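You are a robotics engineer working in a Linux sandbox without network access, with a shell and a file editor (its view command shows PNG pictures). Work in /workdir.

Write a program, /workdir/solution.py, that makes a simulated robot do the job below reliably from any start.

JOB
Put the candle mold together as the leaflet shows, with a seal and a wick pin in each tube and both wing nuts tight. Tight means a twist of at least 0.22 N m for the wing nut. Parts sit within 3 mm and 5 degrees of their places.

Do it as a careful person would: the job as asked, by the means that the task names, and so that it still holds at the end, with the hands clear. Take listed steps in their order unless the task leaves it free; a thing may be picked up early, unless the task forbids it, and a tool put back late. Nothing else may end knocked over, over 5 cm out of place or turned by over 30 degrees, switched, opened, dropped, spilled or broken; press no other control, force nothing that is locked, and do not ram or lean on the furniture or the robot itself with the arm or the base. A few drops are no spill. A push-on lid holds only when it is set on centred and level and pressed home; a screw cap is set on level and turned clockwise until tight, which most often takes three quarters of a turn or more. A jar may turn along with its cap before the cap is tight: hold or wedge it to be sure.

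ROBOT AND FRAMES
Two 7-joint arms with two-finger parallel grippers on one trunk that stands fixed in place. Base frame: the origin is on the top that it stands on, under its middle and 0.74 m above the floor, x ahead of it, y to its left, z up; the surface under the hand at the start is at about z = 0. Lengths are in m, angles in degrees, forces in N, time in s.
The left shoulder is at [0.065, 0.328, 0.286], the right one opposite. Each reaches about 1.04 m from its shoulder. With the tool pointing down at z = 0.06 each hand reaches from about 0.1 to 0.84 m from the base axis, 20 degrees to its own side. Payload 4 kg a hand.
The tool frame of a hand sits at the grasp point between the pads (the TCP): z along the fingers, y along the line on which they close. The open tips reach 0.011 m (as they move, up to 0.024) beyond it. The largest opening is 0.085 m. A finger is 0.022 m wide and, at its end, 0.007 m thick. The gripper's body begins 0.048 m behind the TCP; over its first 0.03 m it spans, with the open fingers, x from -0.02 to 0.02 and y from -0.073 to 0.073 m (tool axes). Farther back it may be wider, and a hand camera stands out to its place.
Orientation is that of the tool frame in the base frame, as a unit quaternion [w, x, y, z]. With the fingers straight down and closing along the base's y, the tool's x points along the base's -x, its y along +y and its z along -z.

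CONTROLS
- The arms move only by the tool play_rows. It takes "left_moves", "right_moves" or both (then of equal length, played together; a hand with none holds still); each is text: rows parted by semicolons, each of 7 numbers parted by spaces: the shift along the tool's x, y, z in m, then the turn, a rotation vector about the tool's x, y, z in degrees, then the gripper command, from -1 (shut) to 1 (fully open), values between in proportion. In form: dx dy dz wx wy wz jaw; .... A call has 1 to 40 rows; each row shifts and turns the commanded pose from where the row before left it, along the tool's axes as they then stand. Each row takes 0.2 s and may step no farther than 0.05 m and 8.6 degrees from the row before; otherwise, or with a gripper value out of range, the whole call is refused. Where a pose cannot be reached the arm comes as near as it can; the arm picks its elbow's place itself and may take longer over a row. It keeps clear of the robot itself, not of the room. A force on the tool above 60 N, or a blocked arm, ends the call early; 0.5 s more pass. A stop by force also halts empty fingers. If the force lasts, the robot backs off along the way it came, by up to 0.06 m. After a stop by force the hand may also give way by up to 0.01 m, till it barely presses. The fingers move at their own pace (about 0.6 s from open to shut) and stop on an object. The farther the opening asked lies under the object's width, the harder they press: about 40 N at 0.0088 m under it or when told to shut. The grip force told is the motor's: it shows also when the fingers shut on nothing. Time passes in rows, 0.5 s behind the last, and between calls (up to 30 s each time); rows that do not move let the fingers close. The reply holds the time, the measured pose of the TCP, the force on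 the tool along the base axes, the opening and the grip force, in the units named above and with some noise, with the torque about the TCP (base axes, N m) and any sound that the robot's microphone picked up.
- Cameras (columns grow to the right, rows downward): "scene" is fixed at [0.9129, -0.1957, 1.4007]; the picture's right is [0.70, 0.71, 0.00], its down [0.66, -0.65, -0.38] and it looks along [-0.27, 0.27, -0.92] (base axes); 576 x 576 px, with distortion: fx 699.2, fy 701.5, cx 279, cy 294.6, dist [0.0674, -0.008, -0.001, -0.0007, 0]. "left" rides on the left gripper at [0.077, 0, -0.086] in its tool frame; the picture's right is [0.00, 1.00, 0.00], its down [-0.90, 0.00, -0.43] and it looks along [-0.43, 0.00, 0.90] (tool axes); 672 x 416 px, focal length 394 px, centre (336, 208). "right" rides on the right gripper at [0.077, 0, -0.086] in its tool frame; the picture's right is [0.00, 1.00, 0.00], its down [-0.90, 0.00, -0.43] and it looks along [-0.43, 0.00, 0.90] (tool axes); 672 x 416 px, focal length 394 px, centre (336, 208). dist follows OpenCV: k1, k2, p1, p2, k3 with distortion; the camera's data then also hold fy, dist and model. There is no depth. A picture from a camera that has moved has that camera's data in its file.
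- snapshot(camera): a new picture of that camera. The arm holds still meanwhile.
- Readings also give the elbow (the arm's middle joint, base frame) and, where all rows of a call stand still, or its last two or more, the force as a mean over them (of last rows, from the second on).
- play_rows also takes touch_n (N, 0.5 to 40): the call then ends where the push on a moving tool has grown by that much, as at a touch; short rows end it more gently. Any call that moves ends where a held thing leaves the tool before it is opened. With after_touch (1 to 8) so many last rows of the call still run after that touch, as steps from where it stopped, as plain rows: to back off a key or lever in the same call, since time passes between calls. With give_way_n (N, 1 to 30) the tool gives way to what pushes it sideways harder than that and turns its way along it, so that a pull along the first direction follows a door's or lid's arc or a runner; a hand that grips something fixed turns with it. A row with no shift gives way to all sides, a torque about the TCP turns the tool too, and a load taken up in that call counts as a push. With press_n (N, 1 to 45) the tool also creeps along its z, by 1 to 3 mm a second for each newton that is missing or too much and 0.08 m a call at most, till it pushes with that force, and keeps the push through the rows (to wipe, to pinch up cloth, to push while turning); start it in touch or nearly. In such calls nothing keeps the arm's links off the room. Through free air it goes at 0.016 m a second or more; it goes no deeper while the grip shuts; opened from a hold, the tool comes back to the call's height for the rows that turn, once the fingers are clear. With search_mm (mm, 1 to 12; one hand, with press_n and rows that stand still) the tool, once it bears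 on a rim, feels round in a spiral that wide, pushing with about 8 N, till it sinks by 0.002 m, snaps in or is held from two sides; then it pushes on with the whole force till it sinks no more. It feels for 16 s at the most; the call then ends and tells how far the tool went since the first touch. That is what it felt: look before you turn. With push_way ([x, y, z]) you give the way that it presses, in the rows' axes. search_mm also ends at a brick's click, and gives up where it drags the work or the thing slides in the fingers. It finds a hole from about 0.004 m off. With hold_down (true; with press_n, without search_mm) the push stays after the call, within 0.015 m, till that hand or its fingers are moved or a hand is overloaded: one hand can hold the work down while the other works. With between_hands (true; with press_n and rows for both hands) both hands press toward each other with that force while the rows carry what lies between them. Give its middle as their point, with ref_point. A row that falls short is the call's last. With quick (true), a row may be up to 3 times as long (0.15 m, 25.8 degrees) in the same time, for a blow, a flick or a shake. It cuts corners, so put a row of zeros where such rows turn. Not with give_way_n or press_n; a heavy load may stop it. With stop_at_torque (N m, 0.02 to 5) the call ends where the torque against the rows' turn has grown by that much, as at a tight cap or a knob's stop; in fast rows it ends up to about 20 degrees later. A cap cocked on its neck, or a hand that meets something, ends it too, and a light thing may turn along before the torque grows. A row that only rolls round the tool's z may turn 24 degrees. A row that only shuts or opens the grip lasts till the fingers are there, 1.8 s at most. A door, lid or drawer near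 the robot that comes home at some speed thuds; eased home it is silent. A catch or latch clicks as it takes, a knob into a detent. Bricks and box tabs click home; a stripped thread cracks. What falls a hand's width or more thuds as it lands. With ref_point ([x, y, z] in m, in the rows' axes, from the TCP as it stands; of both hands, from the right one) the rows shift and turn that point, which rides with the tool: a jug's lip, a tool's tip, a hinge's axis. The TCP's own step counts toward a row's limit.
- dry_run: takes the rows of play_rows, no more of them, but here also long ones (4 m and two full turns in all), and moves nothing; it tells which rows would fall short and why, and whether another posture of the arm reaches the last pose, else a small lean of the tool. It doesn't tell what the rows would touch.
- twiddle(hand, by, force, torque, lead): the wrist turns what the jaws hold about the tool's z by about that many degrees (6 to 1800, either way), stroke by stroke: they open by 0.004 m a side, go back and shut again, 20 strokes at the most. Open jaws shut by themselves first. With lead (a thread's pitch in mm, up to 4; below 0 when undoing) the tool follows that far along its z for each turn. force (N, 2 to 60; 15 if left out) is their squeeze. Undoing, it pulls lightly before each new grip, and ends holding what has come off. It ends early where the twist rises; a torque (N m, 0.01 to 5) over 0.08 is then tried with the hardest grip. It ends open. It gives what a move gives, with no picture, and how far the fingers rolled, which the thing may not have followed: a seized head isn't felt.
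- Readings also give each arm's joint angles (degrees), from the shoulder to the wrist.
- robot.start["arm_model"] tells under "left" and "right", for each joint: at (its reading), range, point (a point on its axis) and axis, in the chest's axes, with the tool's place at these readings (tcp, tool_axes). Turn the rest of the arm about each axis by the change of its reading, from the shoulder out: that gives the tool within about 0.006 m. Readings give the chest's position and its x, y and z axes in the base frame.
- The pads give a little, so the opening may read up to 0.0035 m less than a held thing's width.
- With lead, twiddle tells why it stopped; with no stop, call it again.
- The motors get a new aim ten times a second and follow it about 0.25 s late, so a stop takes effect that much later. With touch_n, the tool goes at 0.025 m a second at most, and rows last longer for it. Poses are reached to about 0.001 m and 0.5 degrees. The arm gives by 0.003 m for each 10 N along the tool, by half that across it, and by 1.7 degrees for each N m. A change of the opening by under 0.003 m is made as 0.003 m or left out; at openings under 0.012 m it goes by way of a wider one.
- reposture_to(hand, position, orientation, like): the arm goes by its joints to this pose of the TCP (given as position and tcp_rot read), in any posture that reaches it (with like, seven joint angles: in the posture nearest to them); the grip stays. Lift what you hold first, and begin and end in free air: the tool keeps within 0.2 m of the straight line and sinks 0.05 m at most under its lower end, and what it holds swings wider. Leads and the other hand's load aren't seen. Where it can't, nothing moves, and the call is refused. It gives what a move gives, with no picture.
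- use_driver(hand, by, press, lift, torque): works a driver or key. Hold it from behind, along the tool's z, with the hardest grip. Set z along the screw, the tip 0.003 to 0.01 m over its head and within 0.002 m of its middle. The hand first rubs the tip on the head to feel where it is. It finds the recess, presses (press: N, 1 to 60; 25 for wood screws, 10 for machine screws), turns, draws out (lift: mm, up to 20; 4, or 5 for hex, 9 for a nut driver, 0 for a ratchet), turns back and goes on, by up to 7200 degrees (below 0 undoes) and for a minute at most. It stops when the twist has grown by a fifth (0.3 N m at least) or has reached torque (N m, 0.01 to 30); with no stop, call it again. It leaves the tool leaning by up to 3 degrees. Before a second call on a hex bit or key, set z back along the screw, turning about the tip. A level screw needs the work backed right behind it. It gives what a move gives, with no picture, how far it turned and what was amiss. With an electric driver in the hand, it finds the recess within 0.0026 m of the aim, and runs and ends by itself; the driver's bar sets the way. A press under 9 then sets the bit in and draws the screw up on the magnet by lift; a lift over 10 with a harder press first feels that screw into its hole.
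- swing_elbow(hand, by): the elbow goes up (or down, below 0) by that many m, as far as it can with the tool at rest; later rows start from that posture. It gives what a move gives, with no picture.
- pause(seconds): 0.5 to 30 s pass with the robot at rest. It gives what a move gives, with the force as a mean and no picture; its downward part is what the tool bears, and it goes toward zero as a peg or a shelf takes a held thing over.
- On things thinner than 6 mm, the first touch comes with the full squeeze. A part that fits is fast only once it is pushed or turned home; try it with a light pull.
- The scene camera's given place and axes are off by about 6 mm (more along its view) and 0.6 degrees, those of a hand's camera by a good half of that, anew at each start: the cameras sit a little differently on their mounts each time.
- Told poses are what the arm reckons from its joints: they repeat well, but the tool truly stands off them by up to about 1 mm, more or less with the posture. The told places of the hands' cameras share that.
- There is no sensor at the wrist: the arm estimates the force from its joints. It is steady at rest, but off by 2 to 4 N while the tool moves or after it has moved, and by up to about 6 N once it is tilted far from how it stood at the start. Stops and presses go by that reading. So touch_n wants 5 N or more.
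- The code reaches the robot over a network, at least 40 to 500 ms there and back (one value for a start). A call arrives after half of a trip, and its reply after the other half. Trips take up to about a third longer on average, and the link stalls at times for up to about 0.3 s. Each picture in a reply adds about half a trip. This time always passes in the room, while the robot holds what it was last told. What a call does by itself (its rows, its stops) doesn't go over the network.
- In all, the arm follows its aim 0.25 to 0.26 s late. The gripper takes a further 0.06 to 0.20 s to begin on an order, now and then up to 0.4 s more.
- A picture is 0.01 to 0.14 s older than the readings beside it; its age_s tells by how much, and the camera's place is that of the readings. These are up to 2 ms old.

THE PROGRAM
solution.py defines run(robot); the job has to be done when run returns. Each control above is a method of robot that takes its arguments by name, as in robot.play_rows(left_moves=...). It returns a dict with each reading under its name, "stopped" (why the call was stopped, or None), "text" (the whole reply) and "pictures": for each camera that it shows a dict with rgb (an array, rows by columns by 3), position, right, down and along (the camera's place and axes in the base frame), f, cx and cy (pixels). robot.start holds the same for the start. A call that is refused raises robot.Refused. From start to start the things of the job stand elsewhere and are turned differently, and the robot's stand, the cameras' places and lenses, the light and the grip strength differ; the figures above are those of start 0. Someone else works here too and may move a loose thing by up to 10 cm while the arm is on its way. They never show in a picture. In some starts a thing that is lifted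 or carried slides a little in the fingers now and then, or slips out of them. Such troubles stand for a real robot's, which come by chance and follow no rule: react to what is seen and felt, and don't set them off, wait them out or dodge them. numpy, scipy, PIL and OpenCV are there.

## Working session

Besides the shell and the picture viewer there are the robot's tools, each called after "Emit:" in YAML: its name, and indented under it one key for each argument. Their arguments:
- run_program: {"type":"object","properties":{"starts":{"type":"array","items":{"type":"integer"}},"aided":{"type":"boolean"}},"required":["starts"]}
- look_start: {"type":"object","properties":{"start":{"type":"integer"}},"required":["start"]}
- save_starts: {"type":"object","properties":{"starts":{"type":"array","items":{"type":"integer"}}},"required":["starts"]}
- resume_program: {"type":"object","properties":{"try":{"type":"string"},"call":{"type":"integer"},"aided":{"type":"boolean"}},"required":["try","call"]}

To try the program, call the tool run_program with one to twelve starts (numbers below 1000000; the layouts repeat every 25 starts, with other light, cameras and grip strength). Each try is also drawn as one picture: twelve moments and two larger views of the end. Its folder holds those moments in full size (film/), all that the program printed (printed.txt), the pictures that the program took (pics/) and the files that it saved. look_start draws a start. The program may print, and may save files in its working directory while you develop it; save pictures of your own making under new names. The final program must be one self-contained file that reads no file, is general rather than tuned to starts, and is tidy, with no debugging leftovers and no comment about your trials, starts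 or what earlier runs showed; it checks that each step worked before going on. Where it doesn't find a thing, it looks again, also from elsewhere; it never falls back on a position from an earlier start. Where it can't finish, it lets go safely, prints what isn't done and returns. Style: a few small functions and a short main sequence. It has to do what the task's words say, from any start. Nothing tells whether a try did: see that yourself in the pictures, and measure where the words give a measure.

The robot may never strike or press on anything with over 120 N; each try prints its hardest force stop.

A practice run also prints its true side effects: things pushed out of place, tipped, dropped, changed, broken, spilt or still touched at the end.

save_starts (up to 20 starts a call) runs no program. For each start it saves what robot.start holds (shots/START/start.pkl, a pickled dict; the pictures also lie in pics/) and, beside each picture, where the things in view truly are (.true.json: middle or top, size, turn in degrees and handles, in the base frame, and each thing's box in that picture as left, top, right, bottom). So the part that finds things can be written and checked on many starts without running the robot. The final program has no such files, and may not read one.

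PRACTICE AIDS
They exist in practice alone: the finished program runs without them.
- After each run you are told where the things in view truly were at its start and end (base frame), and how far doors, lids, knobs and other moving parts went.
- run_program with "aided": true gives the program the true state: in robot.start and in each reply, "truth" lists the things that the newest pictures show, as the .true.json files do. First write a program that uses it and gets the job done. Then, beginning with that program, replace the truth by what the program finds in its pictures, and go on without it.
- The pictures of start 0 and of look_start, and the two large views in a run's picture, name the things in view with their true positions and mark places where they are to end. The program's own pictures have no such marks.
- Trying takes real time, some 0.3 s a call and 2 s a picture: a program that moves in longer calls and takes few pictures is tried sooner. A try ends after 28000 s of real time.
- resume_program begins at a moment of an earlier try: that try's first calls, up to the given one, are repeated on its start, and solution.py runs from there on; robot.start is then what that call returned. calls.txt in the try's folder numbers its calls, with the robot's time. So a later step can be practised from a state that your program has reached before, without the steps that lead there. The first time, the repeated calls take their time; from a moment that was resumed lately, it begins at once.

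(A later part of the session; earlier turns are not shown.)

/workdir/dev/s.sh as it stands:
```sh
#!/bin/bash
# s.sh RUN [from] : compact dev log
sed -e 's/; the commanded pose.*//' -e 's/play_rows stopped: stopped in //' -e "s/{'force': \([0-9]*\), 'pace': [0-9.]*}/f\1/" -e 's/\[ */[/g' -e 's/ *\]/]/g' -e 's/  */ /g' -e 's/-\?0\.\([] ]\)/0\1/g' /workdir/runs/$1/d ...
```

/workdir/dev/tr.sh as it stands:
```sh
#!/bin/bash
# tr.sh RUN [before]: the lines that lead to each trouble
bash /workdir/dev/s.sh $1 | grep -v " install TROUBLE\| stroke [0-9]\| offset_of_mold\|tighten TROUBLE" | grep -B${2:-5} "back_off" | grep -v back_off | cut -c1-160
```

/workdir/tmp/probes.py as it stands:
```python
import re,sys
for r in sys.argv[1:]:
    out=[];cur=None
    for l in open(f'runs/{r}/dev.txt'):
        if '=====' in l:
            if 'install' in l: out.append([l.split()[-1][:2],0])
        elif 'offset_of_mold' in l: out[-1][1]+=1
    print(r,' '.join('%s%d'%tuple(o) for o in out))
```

Emit:
run_program:
  starts: [59,64,66,67,69,72]
  aided: true

```text
start 59: the program ran to its end; ended at 2270 s after 1047 calls; force stops 0; side effects: none; picture: runs/032_start59/film.png
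truly, at the start (base frame, m): mold tube middle [0.305, -0.389, 0.05], turned 158.0 degrees; rubber seal middle [0.556, -0.245, 0.018], turned -79.0 degrees; wick pin middle [0.459, -0.145, 0.077], turned 81.0 degrees; mold tube middle [0.357, -0.191, 0.059], turned -108.0 degrees; rubber seal middle [0.483, -0.378, 0.009], turned 176.0 degrees; wick pin middle [0.449, -0.226, 0.077], turned 81.0 degrees; mold tube middle [0.699, 0.182, 0.05], turned 53.0 degrees; rubber seal middle [0.388, 0.412, 0.018], turned 5.0 degrees; wick pin middle [0.524, 0.28, 0.077], turned 81.0 degrees; mold tube middle [0.703, 0.271, 0.05], turned 103.0 degrees; rubber seal middle [0.44, 0.473, 0.018], turned 1.0 degrees; wick pin middle [0.536, 0.358, 0.077], turned 81.0 degrees; pouring pan middle [0.551, 0.057, 0.025], turned 81.0 degrees; fiber washer middle [0.472, -0.295, 0.021], turned 81.0 degrees; fiber washer middle [0.582, 0.417, 0.021], turned 81.0 degrees; wing nut middle [0.346, -0.26, 0.015], turned -164.0 degrees
truly, at the end (base frame, m): mold tube middle [0.451, 0.161, 0.076], turned 133.0 degrees; rubber seal middle [0.443, 0.103, 0.032], turned -93.0 degrees; wick pin middle [0.444, 0.101, 0.091], turned 111.0 degrees; mold tube middle [0.442, 0.103, 0.076], turned -97.0 degrees; rubber seal middle [0.452, 0.16, 0.032], turned -171.0 degrees; wick pin middle [0.451, 0.16, 0.091], turned 112.0 degrees; mold tube middle [0.425, -0.012, 0.076], turned -7.0 degrees; wick pin middle [0.435, 0.045, 0.091], turned 50.0 degrees; mold tube middle [0.434, 0.045, 0.076], turned 59.0 degrees; wick pin middle [0.424, -0.01, 0.091], turned 36.0 degrees; pouring pan middle [0.438, 0.075, 0.134], turned 81.0 degrees; fiber washer middle [0.459, 0.211, 0.132], turned 34.0 degrees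; fiber washer middle [0.416, -0.062, 0.132], turned -11.0 degrees; wing nut middle [0.417, -0.062, 0.145], turned 70.0 degrees; wing nut middle [0.459, 0.211, 0.145], turned 98.0 degrees
Trying again: the seal is not where it was.
Trying again: the wing nut does not go into its place.
The mold is together and both wing nuts are tight.

start 64: the program ran to its end; ended at 1593 s after 895 calls; force stops 0; side effects: mold nut1 is still touched; picture: runs/032_start64/film.png
truly, at the start (base frame, m): mold tube middle [0.264, -0.081, 0.059], turned 84.0 degrees; rubber seal middle [0.143, -0.111, 0.015], turned 162.0 degrees; wick pin middle [0.369, -0.055, 0.077], turned 48.0 degrees; mold tube middle [0.383, -0.156, 0.059], turned -173.0 degrees; rubber seal middle [0.186, -0.041, 0.018], turned -144.0 degrees; wick pin middle [0.315, -0.117, 0.077], turned 48.0 degrees; mold tube middle [0.868, 0.231, 0.019], turned 50.0 degrees; rubber seal middle [0.618, 0.34, 0.018], turned -169.0 degrees; wick pin middle [0.656, 0.265, 0.077], turned 48.0 degrees; mold tube middle [0.573, 0.408, 0.059], turned -51.0 degrees; rubber seal middle [0.599, -0.033, 0.009], turned 46.0 degrees; wick pin middle [0.708, 0.324, 0.077], turned 48.0 degrees; pouring pan middle [0.556, 0.064, 0.025], turned 48.0 degrees; fiber washer middle [0.297, -0.187, 0.021], turned 48.0 degrees; fiber washer middle [0.779, 0.348, 0.021], turned 48.0 degrees; wing nut middle [0.349, -0.24, 0.016], turned -94.0 degrees
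truly, at the end (base frame, m): mold tube middle [0.452, 0.118, 0.076], turned -23.0 degrees; wick pin middle [0.491, 0.166, 0.091], turned 77.0 degrees; mold tube middle [0.413, 0.076, 0.076], turned -122.0 degrees; rubber seal middle [0.414, 0.075, 0.032], turned -68.0 degrees; wick pin middle [0.414, 0.075, 0.091], turned 58.0 degrees; mold tube middle [0.53, 0.205, 0.076], turned 3.0 degrees; wick pin middle [0.454, 0.12, 0.091], turned 34.0 degrees; mold tube middle [0.491, 0.162, 0.076], turned -45.0 degrees; wick pin middle [0.53, 0.208, 0.091], turned 32.0 degrees; pouring pan middle [0.472, 0.139, 0.134], turned 48.0 degrees; fiber washer middle [0.379, 0.038, 0.132], turned -10.0 degrees; fiber washer middle [0.563, 0.243, 0.132], turned 102.0 degrees; wing nut middle [0.292, -0.24, 0.014], turned -90.0 degrees; wing nut middle [0.379, 0.039, 0.191], turned -83.0 degrees; candle mold base middle [0.471, 0.14, 0.076], turned 48.0 degrees; candle mold board middle [0.493, 0.12, 0.02], turned 48.0 degrees
Trying again: the left arm was stopped: stopped in row 4 (left hand): the held thing left the tool; the commanded pose is now the measured one.
Trying again: the left arm was stopped: stopped in row 4 (left hand): the held thing left the tool; the commanded pose is now the measured one.
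Trying again: the wing nut is not in the fingers as it was.
Trying again: the wing nut is not in the fingers as it was.
Trying again: the wing nut is not in the fingers as it was.
Trying again: the wing nut is not where it was.
CRASH                                                                              ~~~~^^^^^^^^^^^^^^^^^^^^
  File "solution.py", line 1639, in persist
    back_off(bench)
    ~~~~~~~~^^^^^^^
  File "solution.py", line 1778, in limited
    if _G['troubles']>LIMIT: raise RuntimeError('too many troubles')
                             ^^^^^^^^^^^^^^^^^^^^^^^^^^^^^^^^^^^^^^^
RuntimeError: too many troubles

start 66: the program ran to its end; ended at 2405 s after 1265 calls; force stops 0; side effects: none; picture: runs/032_start66/film.png
truly, at the start (base frame, m): mold tube middle [0.538, -0.173, 0.059], turned 89.0 degrees; rubber seal middle [0.489, -0.244, 0.018], turned 92.0 degrees; wick pin middle [0.449, -0.152, 0.077], turned 76.0 degrees; mold tube middle [0.498, -0.388, 0.05], turned -22.0 degrees; rubber seal middle [0.325, -0.301, 0.018], turned 158.0 degrees; wick pin middle [0.431, -0.232, 0.077], turned 76.0 degrees; mold tube middle [0.67, 0.045, 0.05], turned -12.0 degrees; rubber seal middle [0.495, 0.325, 0.018], turned -170.0 degrees; wick pin middle [0.552, 0.265, 0.077], turned 76.0 degrees; mold tube middle [0.717, 0.259, 0.05], turned -46.0 degrees; rubber seal middle [0.687, 0.114, 0.009], turned -14.0 degrees; wick pin middle [0.571, 0.341, 0.077], turned 76.0 degrees; pouring pan middle [0.55, 0.047, 0.025], turned -99.0 degrees; fiber washer middle [0.447, -0.303, 0.021], turned 76.0 degrees; fiber washer middle [0.622, 0.395, 0.021], turned 76.0 degrees; wing nut middle [0.355, -0.37, 0.007], turned 111.0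 degrees
truly, at the end (base frame, m): mold tube middle [0.427, -0.017, 0.076], turned 62.0 degrees; wick pin middle [0.443, 0.041, 0.091], turned 79.0 degrees; mold tube middle [0.469, 0.153, 0.076], turned 35.0 degrees; wick pin middle [0.471, 0.152, 0.091], turned 105.0 degrees; mold tube middle [0.441, 0.04, 0.076], turned -60.0 degrees; rubber seal middle [0.456, 0.096, 0.032], turned -19.0 degrees; wick pin middle [0.457, 0.098, 0.091], turned 62.0 degrees; mold tube middle [0.456, 0.096, 0.076], turned -2.0 degrees; wick pin middle [0.427, -0.014, 0.091], turned 33.0 degrees; pouring pan middle [0.449, 0.067, 0.134], turned -104.0 degrees; fiber washer middle [0.482, 0.202, 0.132], turned 33.0 degrees; fiber washer middle [0.415, -0.066, 0.132], turned -31.0 degrees; wing nut middle [0.414, -0.066, 0.145], turned -111.0 degrees; wing nut middle [0.482, 0.202, 0.145], turned 99.0 degrees
Trying again: the seal is not where it was.
Trying again: the seal is not to be seen in its place.
Trying again: the wick pin is not to be seen in its place.
Trying again: the wing nut does not go into its place.
Trying again: the wick pin is not to be seen in its place.
Trying again: the wick pin is not to be seen in its place.
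The mold is together and both wing nuts are tight.

start 67: the program ran to its end; ended at 1992 s after 1066 calls; force stops 0; side effects: mold tube0 on the floor; picture: runs/032_start67/film.png
truly, at the start (base frame, m): mold tube middle [0.116, -0.173, 0.05], turned -48.0 degrees; rubber seal middle [0.397, -0.114, 0.018], turned 43.0 degrees; wick pin middle [0.347, -0.058, 0.077], turned 43.0 degrees; mold tube middle [0.258, -0.061, 0.059], turned 179.0 degrees; rubber seal middle [0.3, -0.223, 0.018], turned 16.0 degrees; wick pin middle [0.289, -0.115, 0.077], turned 43.0 degrees; mold tube middle [0.791, 0.44, 0.05], turned -103.0 degrees; rubber seal middle [0.745, 0.241, 0.018], turned 99.0 degrees; wick pin middle [0.66, 0.236, 0.077], turned 43.0 degrees; mold tube middle [0.583, 0.484, 0.02], turned 41.0 degrees; rubber seal middle [0.689, 0.432, 0.018], turned 90.0 degrees; wick pin middle [0.717, 0.291, 0.077], turned 43.0 degrees; pouring pan middle [0.544, 0.044, 0.025], turned 43.0 degrees; fiber washer middle [0.264, -0.184, 0.021], turned 43.0 degrees; fiber washer middle [0.789, 0.309, 0.021], turned 43.0 degrees; wing nut middle [0.342, -0.134, 0.015], turned 79.0 degrees
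truly, at the end (base frame, m): mold tube middle [0.43, -0.792, -0.72], turned 59.0 degrees; wick pin middle [0.441, 0.109, 0.091], turned 59.0 degrees; mold tube middle [0.402, 0.068, 0.076], turned -112.0 degrees; wick pin middle [0.399, 0.07, 0.091], turned 72.0 degrees; mold tube middle [0.445, 0.107, 0.076], turned -112.0 degrees; rubber seal middle [0.529, 0.187, 0.032], turned 37.0 degrees; wick pin middle [0.486, 0.151, 0.091], turned 28.0 degrees; mold tube middle [0.486, 0.148, 0.076], turned 27.0 degrees; wick pin middle [0.532, 0.19, 0.091], turned 29.0 degrees; pouring pan middle [0.544, 0.044, 0.025], turned 43.0 degrees; fiber washer middle [0.264, -0.184, 0.021], turned 43.0 degrees; fiber washer middle [0.79, 0.309, 0.021], turned 43.0 degrees; wing nut middle [0.342, -0.134, 0.015], turned 79.0 degrees; wing nut middle [0.574, 0.373, 0.014], turned -50.0 degrees
Trying again: the seal is not where it was.
Trying again: the left arm was stopped: stopped in row 4 (left hand): the held thing left the tool; the commanded pose is now the measured one.
Trying again: no loose part of this kind is in sight and within reach.
Trying again: no loose part of this kind is in sight and within reach.
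Trying again: no loose part of this kind is in sight and within reach.
Trying again: no loose part of this kind is in sight and within reach.
CRASH                                                                              ~~~~^^^^^^^^^^^^^^^^^^^^
  File "solution.py", line 1639, in persist
    back_off(bench)
    ~~~~~~~~^^^^^^^
  File "solution.py", line 1778, in limited
    if _G['troubles']>LIMIT: raise RuntimeError('too many troubles')
                             ^^^^^^^^^^^^^^^^^^^^^^^^^^^^^^^^^^^^^^^
RuntimeError: too many troubles

start 69: the program ran to its end; ended at 2263 s after 1064 calls; force stops 0; side effects: none; picture: runs/032_start69/film.png
truly, at the start (base frame, m): mold tube middle [0.308, -0.059, 0.059], turned 168.0 degrees; rubber seal middle [0.194, -0.094, 0.018], turned -112.0 degrees; wick pin middle [0.36, -0.085, 0.077], turned 54.0 degrees; mold tube middle [0.386, -0.194, 0.059], turned 166.0 degrees; rubber seal middle [0.144, -0.171, 0.015], turned 70.0 degrees; wick pin middle [0.314, -0.152, 0.077], turned 54.0 degrees; mold tube middle [0.766, 0.416, 0.05], turned -159.0 degrees; rubber seal middle [0.699, 0.229, 0.018], turned 69.0 degrees; wick pin middle [0.61, 0.265, 0.077], turned 54.0 degrees; mold tube middle [0.596, 0.481, 0.059], turned -175.0 degrees; rubber seal middle [0.765, 0.177, 0.009], turned -155.0 degrees; wick pin middle [0.655, 0.329, 0.077], turned 54.0 degrees; pouring pan middle [0.546, 0.056, 0.025], turned -116.0 degrees; fiber washer middle [0.303, -0.224, 0.021], turned 54.0 degrees; fiber washer middle [0.723, 0.361, 0.021], turned 54.0 degrees; wing nut middle [0.252, -0.128, 0.015], turned -155.0 degrees
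truly, at the end (base frame, m): mold tube middle [0.389, 0.05, 0.076], turned 144.0 degrees; wick pin middle [0.424, 0.096, 0.091], turned 69.0 degrees; mold tube middle [0.424, 0.097, 0.076], turned 125.0 degrees; wick pin middle [0.459, 0.144, 0.091], turned 100.0 degrees; mold tube middle [0.491, 0.191, 0.076], turned -139.0 degrees; wick pin middle [0.39, 0.048, 0.091], turned 26.0 degrees; mold tube middle [0.457, 0.144, 0.076], turned 89.0 degrees; wick pin middle [0.493, 0.191, 0.091], turned 38.0 degrees; pouring pan middle [0.44, 0.12, 0.134], turned 54.0 degrees; fiber washer middle [0.36, 0.009, 0.132], turned -1.0 degrees; fiber washer middle [0.521, 0.232, 0.132], turned 102.0 degrees; wing nut middle [0.36, 0.009, 0.145], turned -111.0 degrees; wing nut middle [0.521, 0.233, 0.145], turned -77.0 degrees
Trying again: the seal is not where it was.
Trying again: the wing nut does not take the thread.
The mold is together and both wing nuts are tight.

start 72: the program ran to its end; ended at 1242 s after 720 calls; force stops 0; side effects: none; picture: runs/032_start72/film.png
truly, at the start (base frame, m): mold tube middle [0.313, -0.039, 0.059], turned -74.0 degrees; rubber seal middle [0.418, -0.155, 0.018], turned -120.0 degrees; wick pin middle [0.358, -0.079, 0.077], turned 48.0 degrees; mold tube middle [0.242, -0.103, 0.059], turned -4.0 degrees; rubber seal middle [0.345, -0.179, 0.018], turned 168.0 degrees; wick pin middle [0.305, -0.141, 0.077], turned 48.0 degrees; mold tube middle [0.691, 0.051, 0.05], turned -170.0 degrees; rubber seal middle [0.567, 0.374, 0.018], turned -103.0 degrees; wick pin middle [0.645, 0.241, 0.077], turned 48.0 degrees; mold tube middle [0.789, 0.234, 0.059], turned -140.0 degrees; rubber seal middle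 [0.702, 0.477, 0.009], turned -92.0 degrees; wick pin middle [0.697, 0.3, 0.077], turned 48.0 degrees; pouring pan middle [0.545, 0.04, 0.025], turned 48.0 degrees; fiber washer middle [0.286, -0.211, 0.021], turned 48.0 degrees; fiber washer middle [0.767, 0.324, 0.021], turned 48.0 degrees; wing nut middle [0.17, -0.16, 0.014], turned -4.0 degrees
truly, at the end (base frame, m): mold tube middle [0.441, 0.094, 0.076], turned -168.0 degrees; wick pin middle [0.401, 0.05, 0.091], turned 64.0 degrees; mold tube middle [0.402, 0.051, 0.076], turned -22.0 degrees; wick pin middle [0.479, 0.14, 0.091], turned 74.0 degrees; mold tube middle [0.48, 0.137, 0.076], turned -134.0 degrees; wick pin middle [0.443, 0.094, 0.091], turned 33.0 degrees; mold tube middle [0.519, 0.181, 0.076], turned -109.0 degrees; rubber seal middle [0.48, 0.137, 0.032], turned -121.0 degrees; wick pin middle [0.516, 0.182, 0.091], turned 33.0 degrees; pouring pan middle [0.46, 0.117, 0.134], turned 48.0 degrees; fiber washer middle [0.368, 0.014, 0.132], turned 3.0 degrees; fiber washer middle [0.553, 0.219, 0.132], turned 90.0 degrees; wing nut middle [0.17, -0.16, 0.014], turned -4.0 degrees; wing nut middle [0.865, 0.319, 0.007], turned 132.0 degrees; candle mold leaflet middle [0.281, 0.271, 0.133], turned 52.0 degrees; candle mold base middle [0.46, 0.116, 0.076], turned 48.0 degrees
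Trying again: no loose part of this kind is in sight and within reach.
Trying again: no loose part of this kind is in sight and within reach.
Trying again: no loose part of this kind is in sight and within reach.
Trying again: no loose part of this kind is in sight and within reach.
Trying again: no loose part of this kind is in sight and within reach.
Trying again: no loose part of this kind is in sight and within reach.
CRASH                                                                              ~~~~^^^^^^^^^^^^^^^^^^^^
  File "solution.py", line 1639, in persist
    back_off(bench)
    ~~~~~~~~^^^^^^^
  File "solution.py", line 1778, in limited
    if _G['troubles']>LIMIT: raise RuntimeError('too many troubles')
                             ^^^^^^^^^^^^^^^^^^^^^^^^^^^^^^^^^^^^^^^
RuntimeError: too many troubles
```

```bash
cd /workdir; for s in 64 67; do echo "== $s"; bash dev/tr.sh 032_start$s 4 | cut -c1-140 | head -36; done; python tmp/probes.py 032_start59 032_start64 032_start66 032_start67 032_start69 032_start72
```

```text
== 64
#534 984s feel f6 above 5.0 xy [-0.2 0.1] F [-0.9 1.8 2.6] touch
#536 986s grasp width 36.5 tool err d [-0.1 -0.5 -2.3] r [-0.2 -0.3 -0.2]
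 #538 row 4 (left hand): the held thing left the tool
#538 989s travel TROUBLE the left arm was stopped: stopped in row 4 (left hand): the held thing left the tool
--
#589 1070s feel f6 above 3.3 xy [0.1 0.2] F [-0.7 0.8 5.2] 
#591 1073s grasp width 36.5 tool err d [-1.1 -3.7 -2.4] r [0.8 0.1 -0.2]
 #593 row 4 (left hand): the held thing left the tool
#593 1076s travel TROUBLE the left arm was stopped: stopped in row 4 (left hand): the held thing left the tool
--
#665 1204s grasp width 4.0 tool err d [0.1 -0.4 -0.1] r [-0.4 -0.2 0]
#668 1211s check_load TROUBLE the wing nut is not in the fingers as it was
#673 1227s feel f6 above 4.3 xy [0.5 0.1] F [-0.8 2. 2.3] touch
#675 1229s set_down 
--
#728 1314s check_load TROUBLE the wing nut is not in the fingers as it was
#728 1314s insert TROUBLE the wing nut is not in the fingers as it was
#733 1330s feel f6 above 0.4 xy [-0.3 -0.4] F [-0.6 0.4 2.2] 
#735 1332s set_down 
--
#789 1418s check_load TROUBLE the wing nut is not in the fingers as it was
#789 1418s insert TROUBLE the wing nut is not in the fingers as it was
#794 1434s feel f6 above 4.4 xy [0.1 -0.4] F [-1. 0.9 2.9] touch
#796 1437s set_down 
--
#835 1491s look_again 0.78 d [-0.1 0.2 0] r [0 0 0]
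#839 1500s inspect n2 [0.88, 0.88] 0.64 moved d [0.2 -0.1 0] r [0 0 0.1] err [-64.8 183.8 5.6] tilt 0.0/132
#842 1509s inspect TROUBLE the wing nut is not where it was
#842 1509s grasp TROUBLE the wing nut is not where it was
--
 File "solution.py", line 1742, in pe
 _state(bench,_G['k'],step.__name__,getattr(things[0],'shape',things[0])); return oldp(step,bench,*things)
 ~~~~^^^^^^^^^^^^^^^^^^^^
 File "solution.py", line 1639, in persist
== 67
#105 216s inspect n2 [0.97, 0.99] 0.98 moved d [-0.4 0.1 0] r [0 0 1.8] err [0.3 -0.1 0.1] tilt 0.0/0
#105 216s choose s0/d3.8 seal direct l e7.2 (3.6/16 3.6/16) a0 lean 0>0 roll 37>36 at [0.397 -0.114 0.018]
#108 226s inspect TROUBLE the seal is not where it was
#108 226s grasp TROUBLE the seal is not where it was
--
#336 653s choose s-4/d12.5 tube direct l e5.7 (3.8/16 2.9/16) a0 lean 0>0 roll 8>28 at [0.116 -0.173 0.05]
#339 662s inspect n1 [0.65] 0.62 moved d [-0.3 -0.1 0] r [0 0 -0.3] err [-0.3 -0.2 0] tilt 0.0/0
#341 665s grasp width 39.9 tool err d [0.2 -0.5 -0.1] r [0.3 0.4 0]
 #342 row 4 (left hand): the held thing left the tool
--
#541 1047s feel f6 above 1.1 xy [-0.2 0.2] F [0.4 0.9 0.4] 
#544 1049s fit_in_place tube n1 0.78 d [-0.4 -1. -0.9] err [0.5 -1.4 -0.4] tilt 0.7/180
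#544 1049s ===== 16 install tube
#544 1049s choose TROUBLE no loose part of this kind is in sight and within reach
--
#612 1154s recognise 28 views: seal 0 wick pin 0 tube 0 pan 1 washer 2 wing nut 2
#642 1211s recognise 42 views: seal 0 wick pin 0 tube 0 pan 1 washer 2 wing nut 2
#673 1268s recognise 56 views: seal 0 wick pin 0 tube 0 pan 1 washer 2 wing nut 2
#673 1268s look_again 0.81 d [0 0.2 0] r [0 0 0]
--
#742 1395s recognise 28 views: seal 0 wick pin 0 tube 0 pan 1 washer 2 wing nut 2
#772 1453s recognise 42 views: seal 0 wick pin 0 tube 0 pan 1 washer 2 wing nut 2
#803 1507s recognise 56 views: seal 0 wick pin 0 tube 0 pan 1 washer 2 wing nut 2
#803 1507s look_again 0.80 d [0 0.1 0] r [0 0 0]
--
#872 1630s recognise 28 views: seal 0 wick pin 0 tube 0 pan 1 washer 2 wing nut 2
#902 1686s recognise 42 views: seal 0 wick pin 0 tube 0 pan 1 washer 2 wing nut 2
#933 1740s recognise 56 views: seal 0 wick pin 0 tube 0 pan 1 washer 2 wing nut 2
#933 1740s look_again 0.77 d [0 -0.3 0] r [0 0 0]
--
 File "solution.py", line 1742, in pe
 _state(bench,_G['k'],step.__name__,getattr(things[0],'shape',things[0])); return oldp(step,bench,*things)
 ~~~~^^^^^^^^^^^^^^^^^^^^
 File "solution.py", line 1639, in persist
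032_start59 se1 se1 se1 se1 pi1 pi1 pi1 pi1 tu1 tu1 tu1 tu1 pa1 wa1 wa1 nu9 nu1
032_start64 se1 se1 se1 se1 pi1 pi1 pi1 pi1 tu1 tu1 tu1 tu1 pa5 wa1 wa1 nu0
032_start66 se1 se1 se2 se1 pi1 pi1 pi1 pi1 tu1 tu1 tu3 tu1 pa2 wa1 wa1 nu14 nu1
032_start67 se1 se1 se1 se1 pi1 pi1 pi1 pi1 tu1 tu1 tu1 tu0
032_start69 se1 se1 se1 se1 pi1 pi1 pi1 pi1 tu1 tu1 tu1 tu1 pa1 wa1 wa1 nu6 nu1
032_start72 se1 se1 se1 se1 pi1 pi1 pi1 pi1 tu1 tu1 tu1 tu1 pa1 wa1 wa1 nu0
```

```bash
cd /workdir && ls && wc -l src/*.py && cat src/a_basics.py src/b_shapes.py
```

```text
bak
dev
pics
runs
shots
solution.py
src
start0
tmp
   96 src/a_basics.py
  119 src/b_shapes.py
  206 src/c_vision.py
  178 src/d_find.py
  302 src/e_arm.py
  172 src/f_bench.py
  203 src/g_plan.py
  393 src/h_steps.py
 1669 total
"""Puts the candle mold together: seals, wick pins, tubes, pan, washers, wing nuts."""
from contextlib import suppress
from dataclasses import dataclass, field
from functools import lru_cache, partial
from itertools import product

import cv2
import numpy as np
from scipy.spatial import ConvexHull
from scipy.spatial.distance import cdist
from scipy.spatial.transform import Rotation

MM = 0.001
X, Y, Z = np.eye(3)


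class Trouble(Exception):
    """A step did not go as it should."""


# ---------------------------------------------------------------- poses (4 x 4, base frame)

def unit(v):
    return v / max(np.linalg.norm(v), 1e-12)


def pose(place=(0, 0, 0), axes=np.eye(3)):
    result = np.eye(4)
    result[:3, :3], result[:3, 3] = axes, place
    return result


def turn(axis, degrees):
    return pose(axes=Rotation.from_rotvec(np.radians(degrees) * unit(axis)).as_matrix())


def nudge(step):
    """The pose given by a shift (m) and a rotation vector (radians)."""
    return pose(step[:3], cv2.Rodrigues(np.asarray(step[3:6], float))[0])


def inverse(frame):
    return pose(-frame[:3, :3].T @ frame[:3, 3], frame[:3, :3].T)


def carry(frame, points):
    return np.asarray(points) @ frame[:3, :3].T + frame[:3, 3]


def shifted(frame, by):
    return pose(by) @ frame


def turned(frame, axis, degrees, about):
    return pose(about) @ turn(axis, degrees) @ pose(-np.asarray(about)) @ frame


def rotation_between(a, b):
    """The rotation vector (degrees, in a's axes) that takes a's axes to b's."""
    return Rotation.from_matrix(a[:3, :3].T @ b[:3, :3]).as_rotvec(degrees=True)


def twist(a, b):
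    return np.linalg.norm(rotation_between(a, b))


def angle_between(a, b):
    return np.degrees(np.arccos(np.clip(unit(a) @ unit(b), -1, 1)))


def aligning(a, b):
    """The shortest rotation that takes direction a to direction b."""
    axis = np.cross(a, b)
    return turn(axis if np.linalg.norm(axis) > 1e-9 else np.cross(a, [0.6, 0.8, 0.1]), angle_between(a, b))


def heading(v):
    return np.degrees(np.arctan2(v[1], v[0]))


def wrapped(degrees):
    return (degrees + 180) % 360 - 180


def apart(a, b):
    """Distance between two places as seen from above."""
    return np.hypot(a[0] - b[0], a[1] - b[1])


def tool_pose(place, camera_side, lean=0.0):
    """Fingers down, the camera toward the given heading, the fingers leant toward the camera."""
    return pose(place) @ turn(Z, camera_side) @ turn(X, 180) @ turn(Y, lean)


def quaternion(frame):
    return np.roll(Rotation.from_matrix(frame[:3, :3]).as_quat(), 1).tolist()


# ---------------------------------------------------------------- the kit and the gripper (mm)

def lathe(*profile, at=(0, 0), steps=40):
    """A convex round solid from (radius, height) pairs."""
    a = np.linspace(0, 2 * np.pi, steps, endpoint=False)
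    return MM * np.vstack([np.c_[at[0] + r * np.cos(a), at[1] + r * np.sin(a), np.full(steps, z)] for r, z in profile])


def block(xs, ys, zs):
    return MM * np.array([(x, y, z) for x in xs for y in ys for z in zs], float)


@dataclass(eq=False)
class Shape:
    """Convex solids and sharp circles (x, y, z, radius, facing, +1 for a hole); z is up when in place."""
    name: str
    colour: str
    solids: list
    circles: list = field(default_factory=list)
    trim: list = field(default_factory=list)

    def __post_init__(self):
        self.corners = np.vstack(self.solids + self.trim)
        self.height = self.corners[:, 2].max()
        self.middle = Z * self.height / 2


CUPS = (-87, -29, 29, 87)
POSTS = (-138, 138)
WING = ((7.0, 2.6), (11.7, 4.2), (18.0, 12.1), (18.0, 20.8), (12.1, 21.8), (6.5, 11.2))

BASE = Shape("base", "dark", [block((-154.6, 154.6), (-42.3, 42.3), (0.5, 12))],
             [(x, 0, z, r, 1, hole) for x in CUPS for z, r, hole in ((18.7, 24.4, -1), (16.5, 20.8, 1))])
SEAL = Shape("seal", "red", [lathe((18.5, 0), (19.8, 1.5), (19.8, 3)), lathe((17.15, 3), (17.15, 14.6), (14.8, 17.5))],
             [(0, 0, 17.5, 4.4, 1, 1)])
PIN = Shape("wick pin", "brass", [lathe((6.2, 121.3), (6.4, 121.6), (6.4, 134.3), (4.8, 136))], trim=[lathe((1, 0), (2, 3), (2, 121.3))])
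WHOLE_PIN = Shape("wick pin", "steel", PIN.solids + PIN.trim)
TUBE = Shape("tube", "steel", [lathe((20, 0), (20, 100))],
             [(0, 0, z, r, way, hole) for z, way in ((0, -1), (100, 1)) for r, hole in ((20, -1), (17.8, 1))])
PAN = Shape("pan", "copper", [block((-155, 155), (-27, 27), (0, 3)), block((-116, 116), (-27, 27), (0, 15))],
            [(x, 0, 3, 13.5, 1, 1) for x in CUPS] + [(x, 0, 3, 4.7, 1, 1) for x in POSTS])
WASHER = Shape("washer", "dark", [lathe((11.6, 0), (12, 0.4), (12, 3.1), (11.6, 3.5))], [(0, 0, 3.5, 4.7, 1, 1), (0, 0, 0, 4.7, -1, 1)])
NUT = Shape("wing nut", "brass", [lathe((8.45, 0), (6.6, 11.1))] +
            [MM * np.array([(side * s, y, z) for s, z in WING for y in (-1.4, 1.4)]) for side in (-1, 1)],
            [(0, 0, 11.1, 6.6, 1, -1), (0, 0, 11.1, 4.2, 1, 1)])
STUDS = {shape: Shape("stud", "steel", [lathe((3.9, foot), (3.9, 132.8), (3, 133.8))])
         for shape, foot in ((WASHER, 119), (NUT, 124.2))}

KIT = {SEAL: 4, PIN: 4, TUBE: 4, PAN: 1, WASHER: 2, NUT: 2}
HOLDERS = block((-295, -215, 215, 295), (-55,), (0,))
PLACES = {SEAL: block(CUPS, (0,), (14,)), PIN: block(CUPS, (0,), (14,)), TUBE: block(CUPS, (0,), (17.2,)),
          PAN: block((0,), (0,), (117.4,)), WASHER: block(POSTS, (0,), (121,)), NUT: block(POSTS, (0,), (124.8,))}

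BOARD = block((-400, 400), (-170, 110), (-9, 0))
FITTINGS = ([block((-112, 112), (-25, 25), (12, 19))] +
            [lathe((8.5, 12), (8.5, 116), at=(x, 0)) for x in POSTS] +
            [lathe((4, 116), (4, 134), at=(x, 0)) for x in POSTS] +
            [lathe((10.5, 0), (10.5, 30), at=foot[:2] / MM) for foot in HOLDERS] +
            [block((x - 4, x + 4), (-150, -80), (0, 9)) for x in (-115, 115)] +
            [lathe((4, 0), (4, 22), at=(x, -90)) for x in (-360, 360)])
STOOLS = block((-900, 900), (290, 700), (-9, 190))
LEAFLET = [block((-218, 218), (-103 + 17 * k, 50), (0, 34 + 34 * k)) for k in range(8)]
MAST = np.array([(-0.005, -0.005, 0), (-0.28, -0.02, 1)])

HAND = [block((-20, 20), (-40, 40), (-100, -47)),
        block((-58, -35), (-18, 18), (-120, -81)),
        block((35, 98), (-14, 14), (-118, -82)),
        block((30, 72), (-46, 46), (-170, -138)),
        lathe((39, -100), (47, -130), (47, -250), steps=12),
        lathe((72, -255), (72, -360), steps=12)]
HAND_BALLS = MM * np.array([(0, -45, -65, 32), (0, 45, -65, 32), (72, 0, -100, 30), (0, 0, -120, 50),
                            (40, 0, -155, 55), (0, 0, -220, 55), (0, 0, -300, 75)])


def tip_reach(opening):
    """How far the finger tips stand beyond the TCP at this opening."""
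    return np.sqrt(0.05715 ** 2 - (opening / 2 - 0.005) ** 2) - 0.0325


def finger_solids(opening):
    """The fingers and their links in the tool frame."""
    g, tip = opening / 2 / MM, tip_reach(opening) / MM
    elbow_y, elbow_z = 61 + 0.22 * g, -62 - 0.6 * g
    solids = []
    for s in (-1, 1):
        solids += [block((-11, 11), (s * g, s * (g + 7.5)), (tip - 38, tip)),
                   block((-11, 11), (s * (g + 7), s * (g + 14)), (tip - 45, tip - 6)),
                   np.vstack([block((-14, 14), (s * (g + 2), s * (g + 16)), (tip - 38,)),
                              block((-14, 14), (s * (g + 2), s * (g + 32)), (tip - 44, tip - 52))]),
                   np.vstack([block((-14, 14), (s * (g + 20), s * (g + 32)), (tip - 46,)),
                              block((-14, 14), (s * (elbow_y - 14), s * elbow_y), (elbow_z,))]),
                   np.vstack([block((-19, 19), (s * (g + 2), s * (g + 14)), (tip - 42,)),
                              block((-19, 19), (s * 7, s * 19), (-73,))])]
    return solids


def skin(solid, spacing):
    """Points all over a convex solid."""
    points = [solid]
    for a, b, c in solid[ConvexHull(solid).simplices]:
        count = int(max(map(np.linalg.norm, (a - b, b - c, c - a))) / spacing * 1.5) + 1
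        i, j = np.tril_indices(count + 1)
        points.append(a + np.outer(i - j, b - a) / count + np.outer(j, c - a) / count)
    points = np.vstack(points)
    return np.vstack([solid, points[np.unique(np.round(points / spacing), axis=0, return_index=True)[1]]])


@lru_cache
def hand_cloud(*openings):
    """Points all over the hand at these openings, in the tool frame."""
    return np.vstack([skin(solid, 5 * MM) for opening in openings for solid in finger_solids(opening)] +
                     [skin(solid, 10 * MM) for solid in HAND[:3]] + [skin(solid, 20 * MM) for solid in HAND[3:]])


@lru_cache
def part_cloud(shape):
    return np.vstack([skin(solid, 8 * MM) for solid in shape.solids + shape.trim])
```

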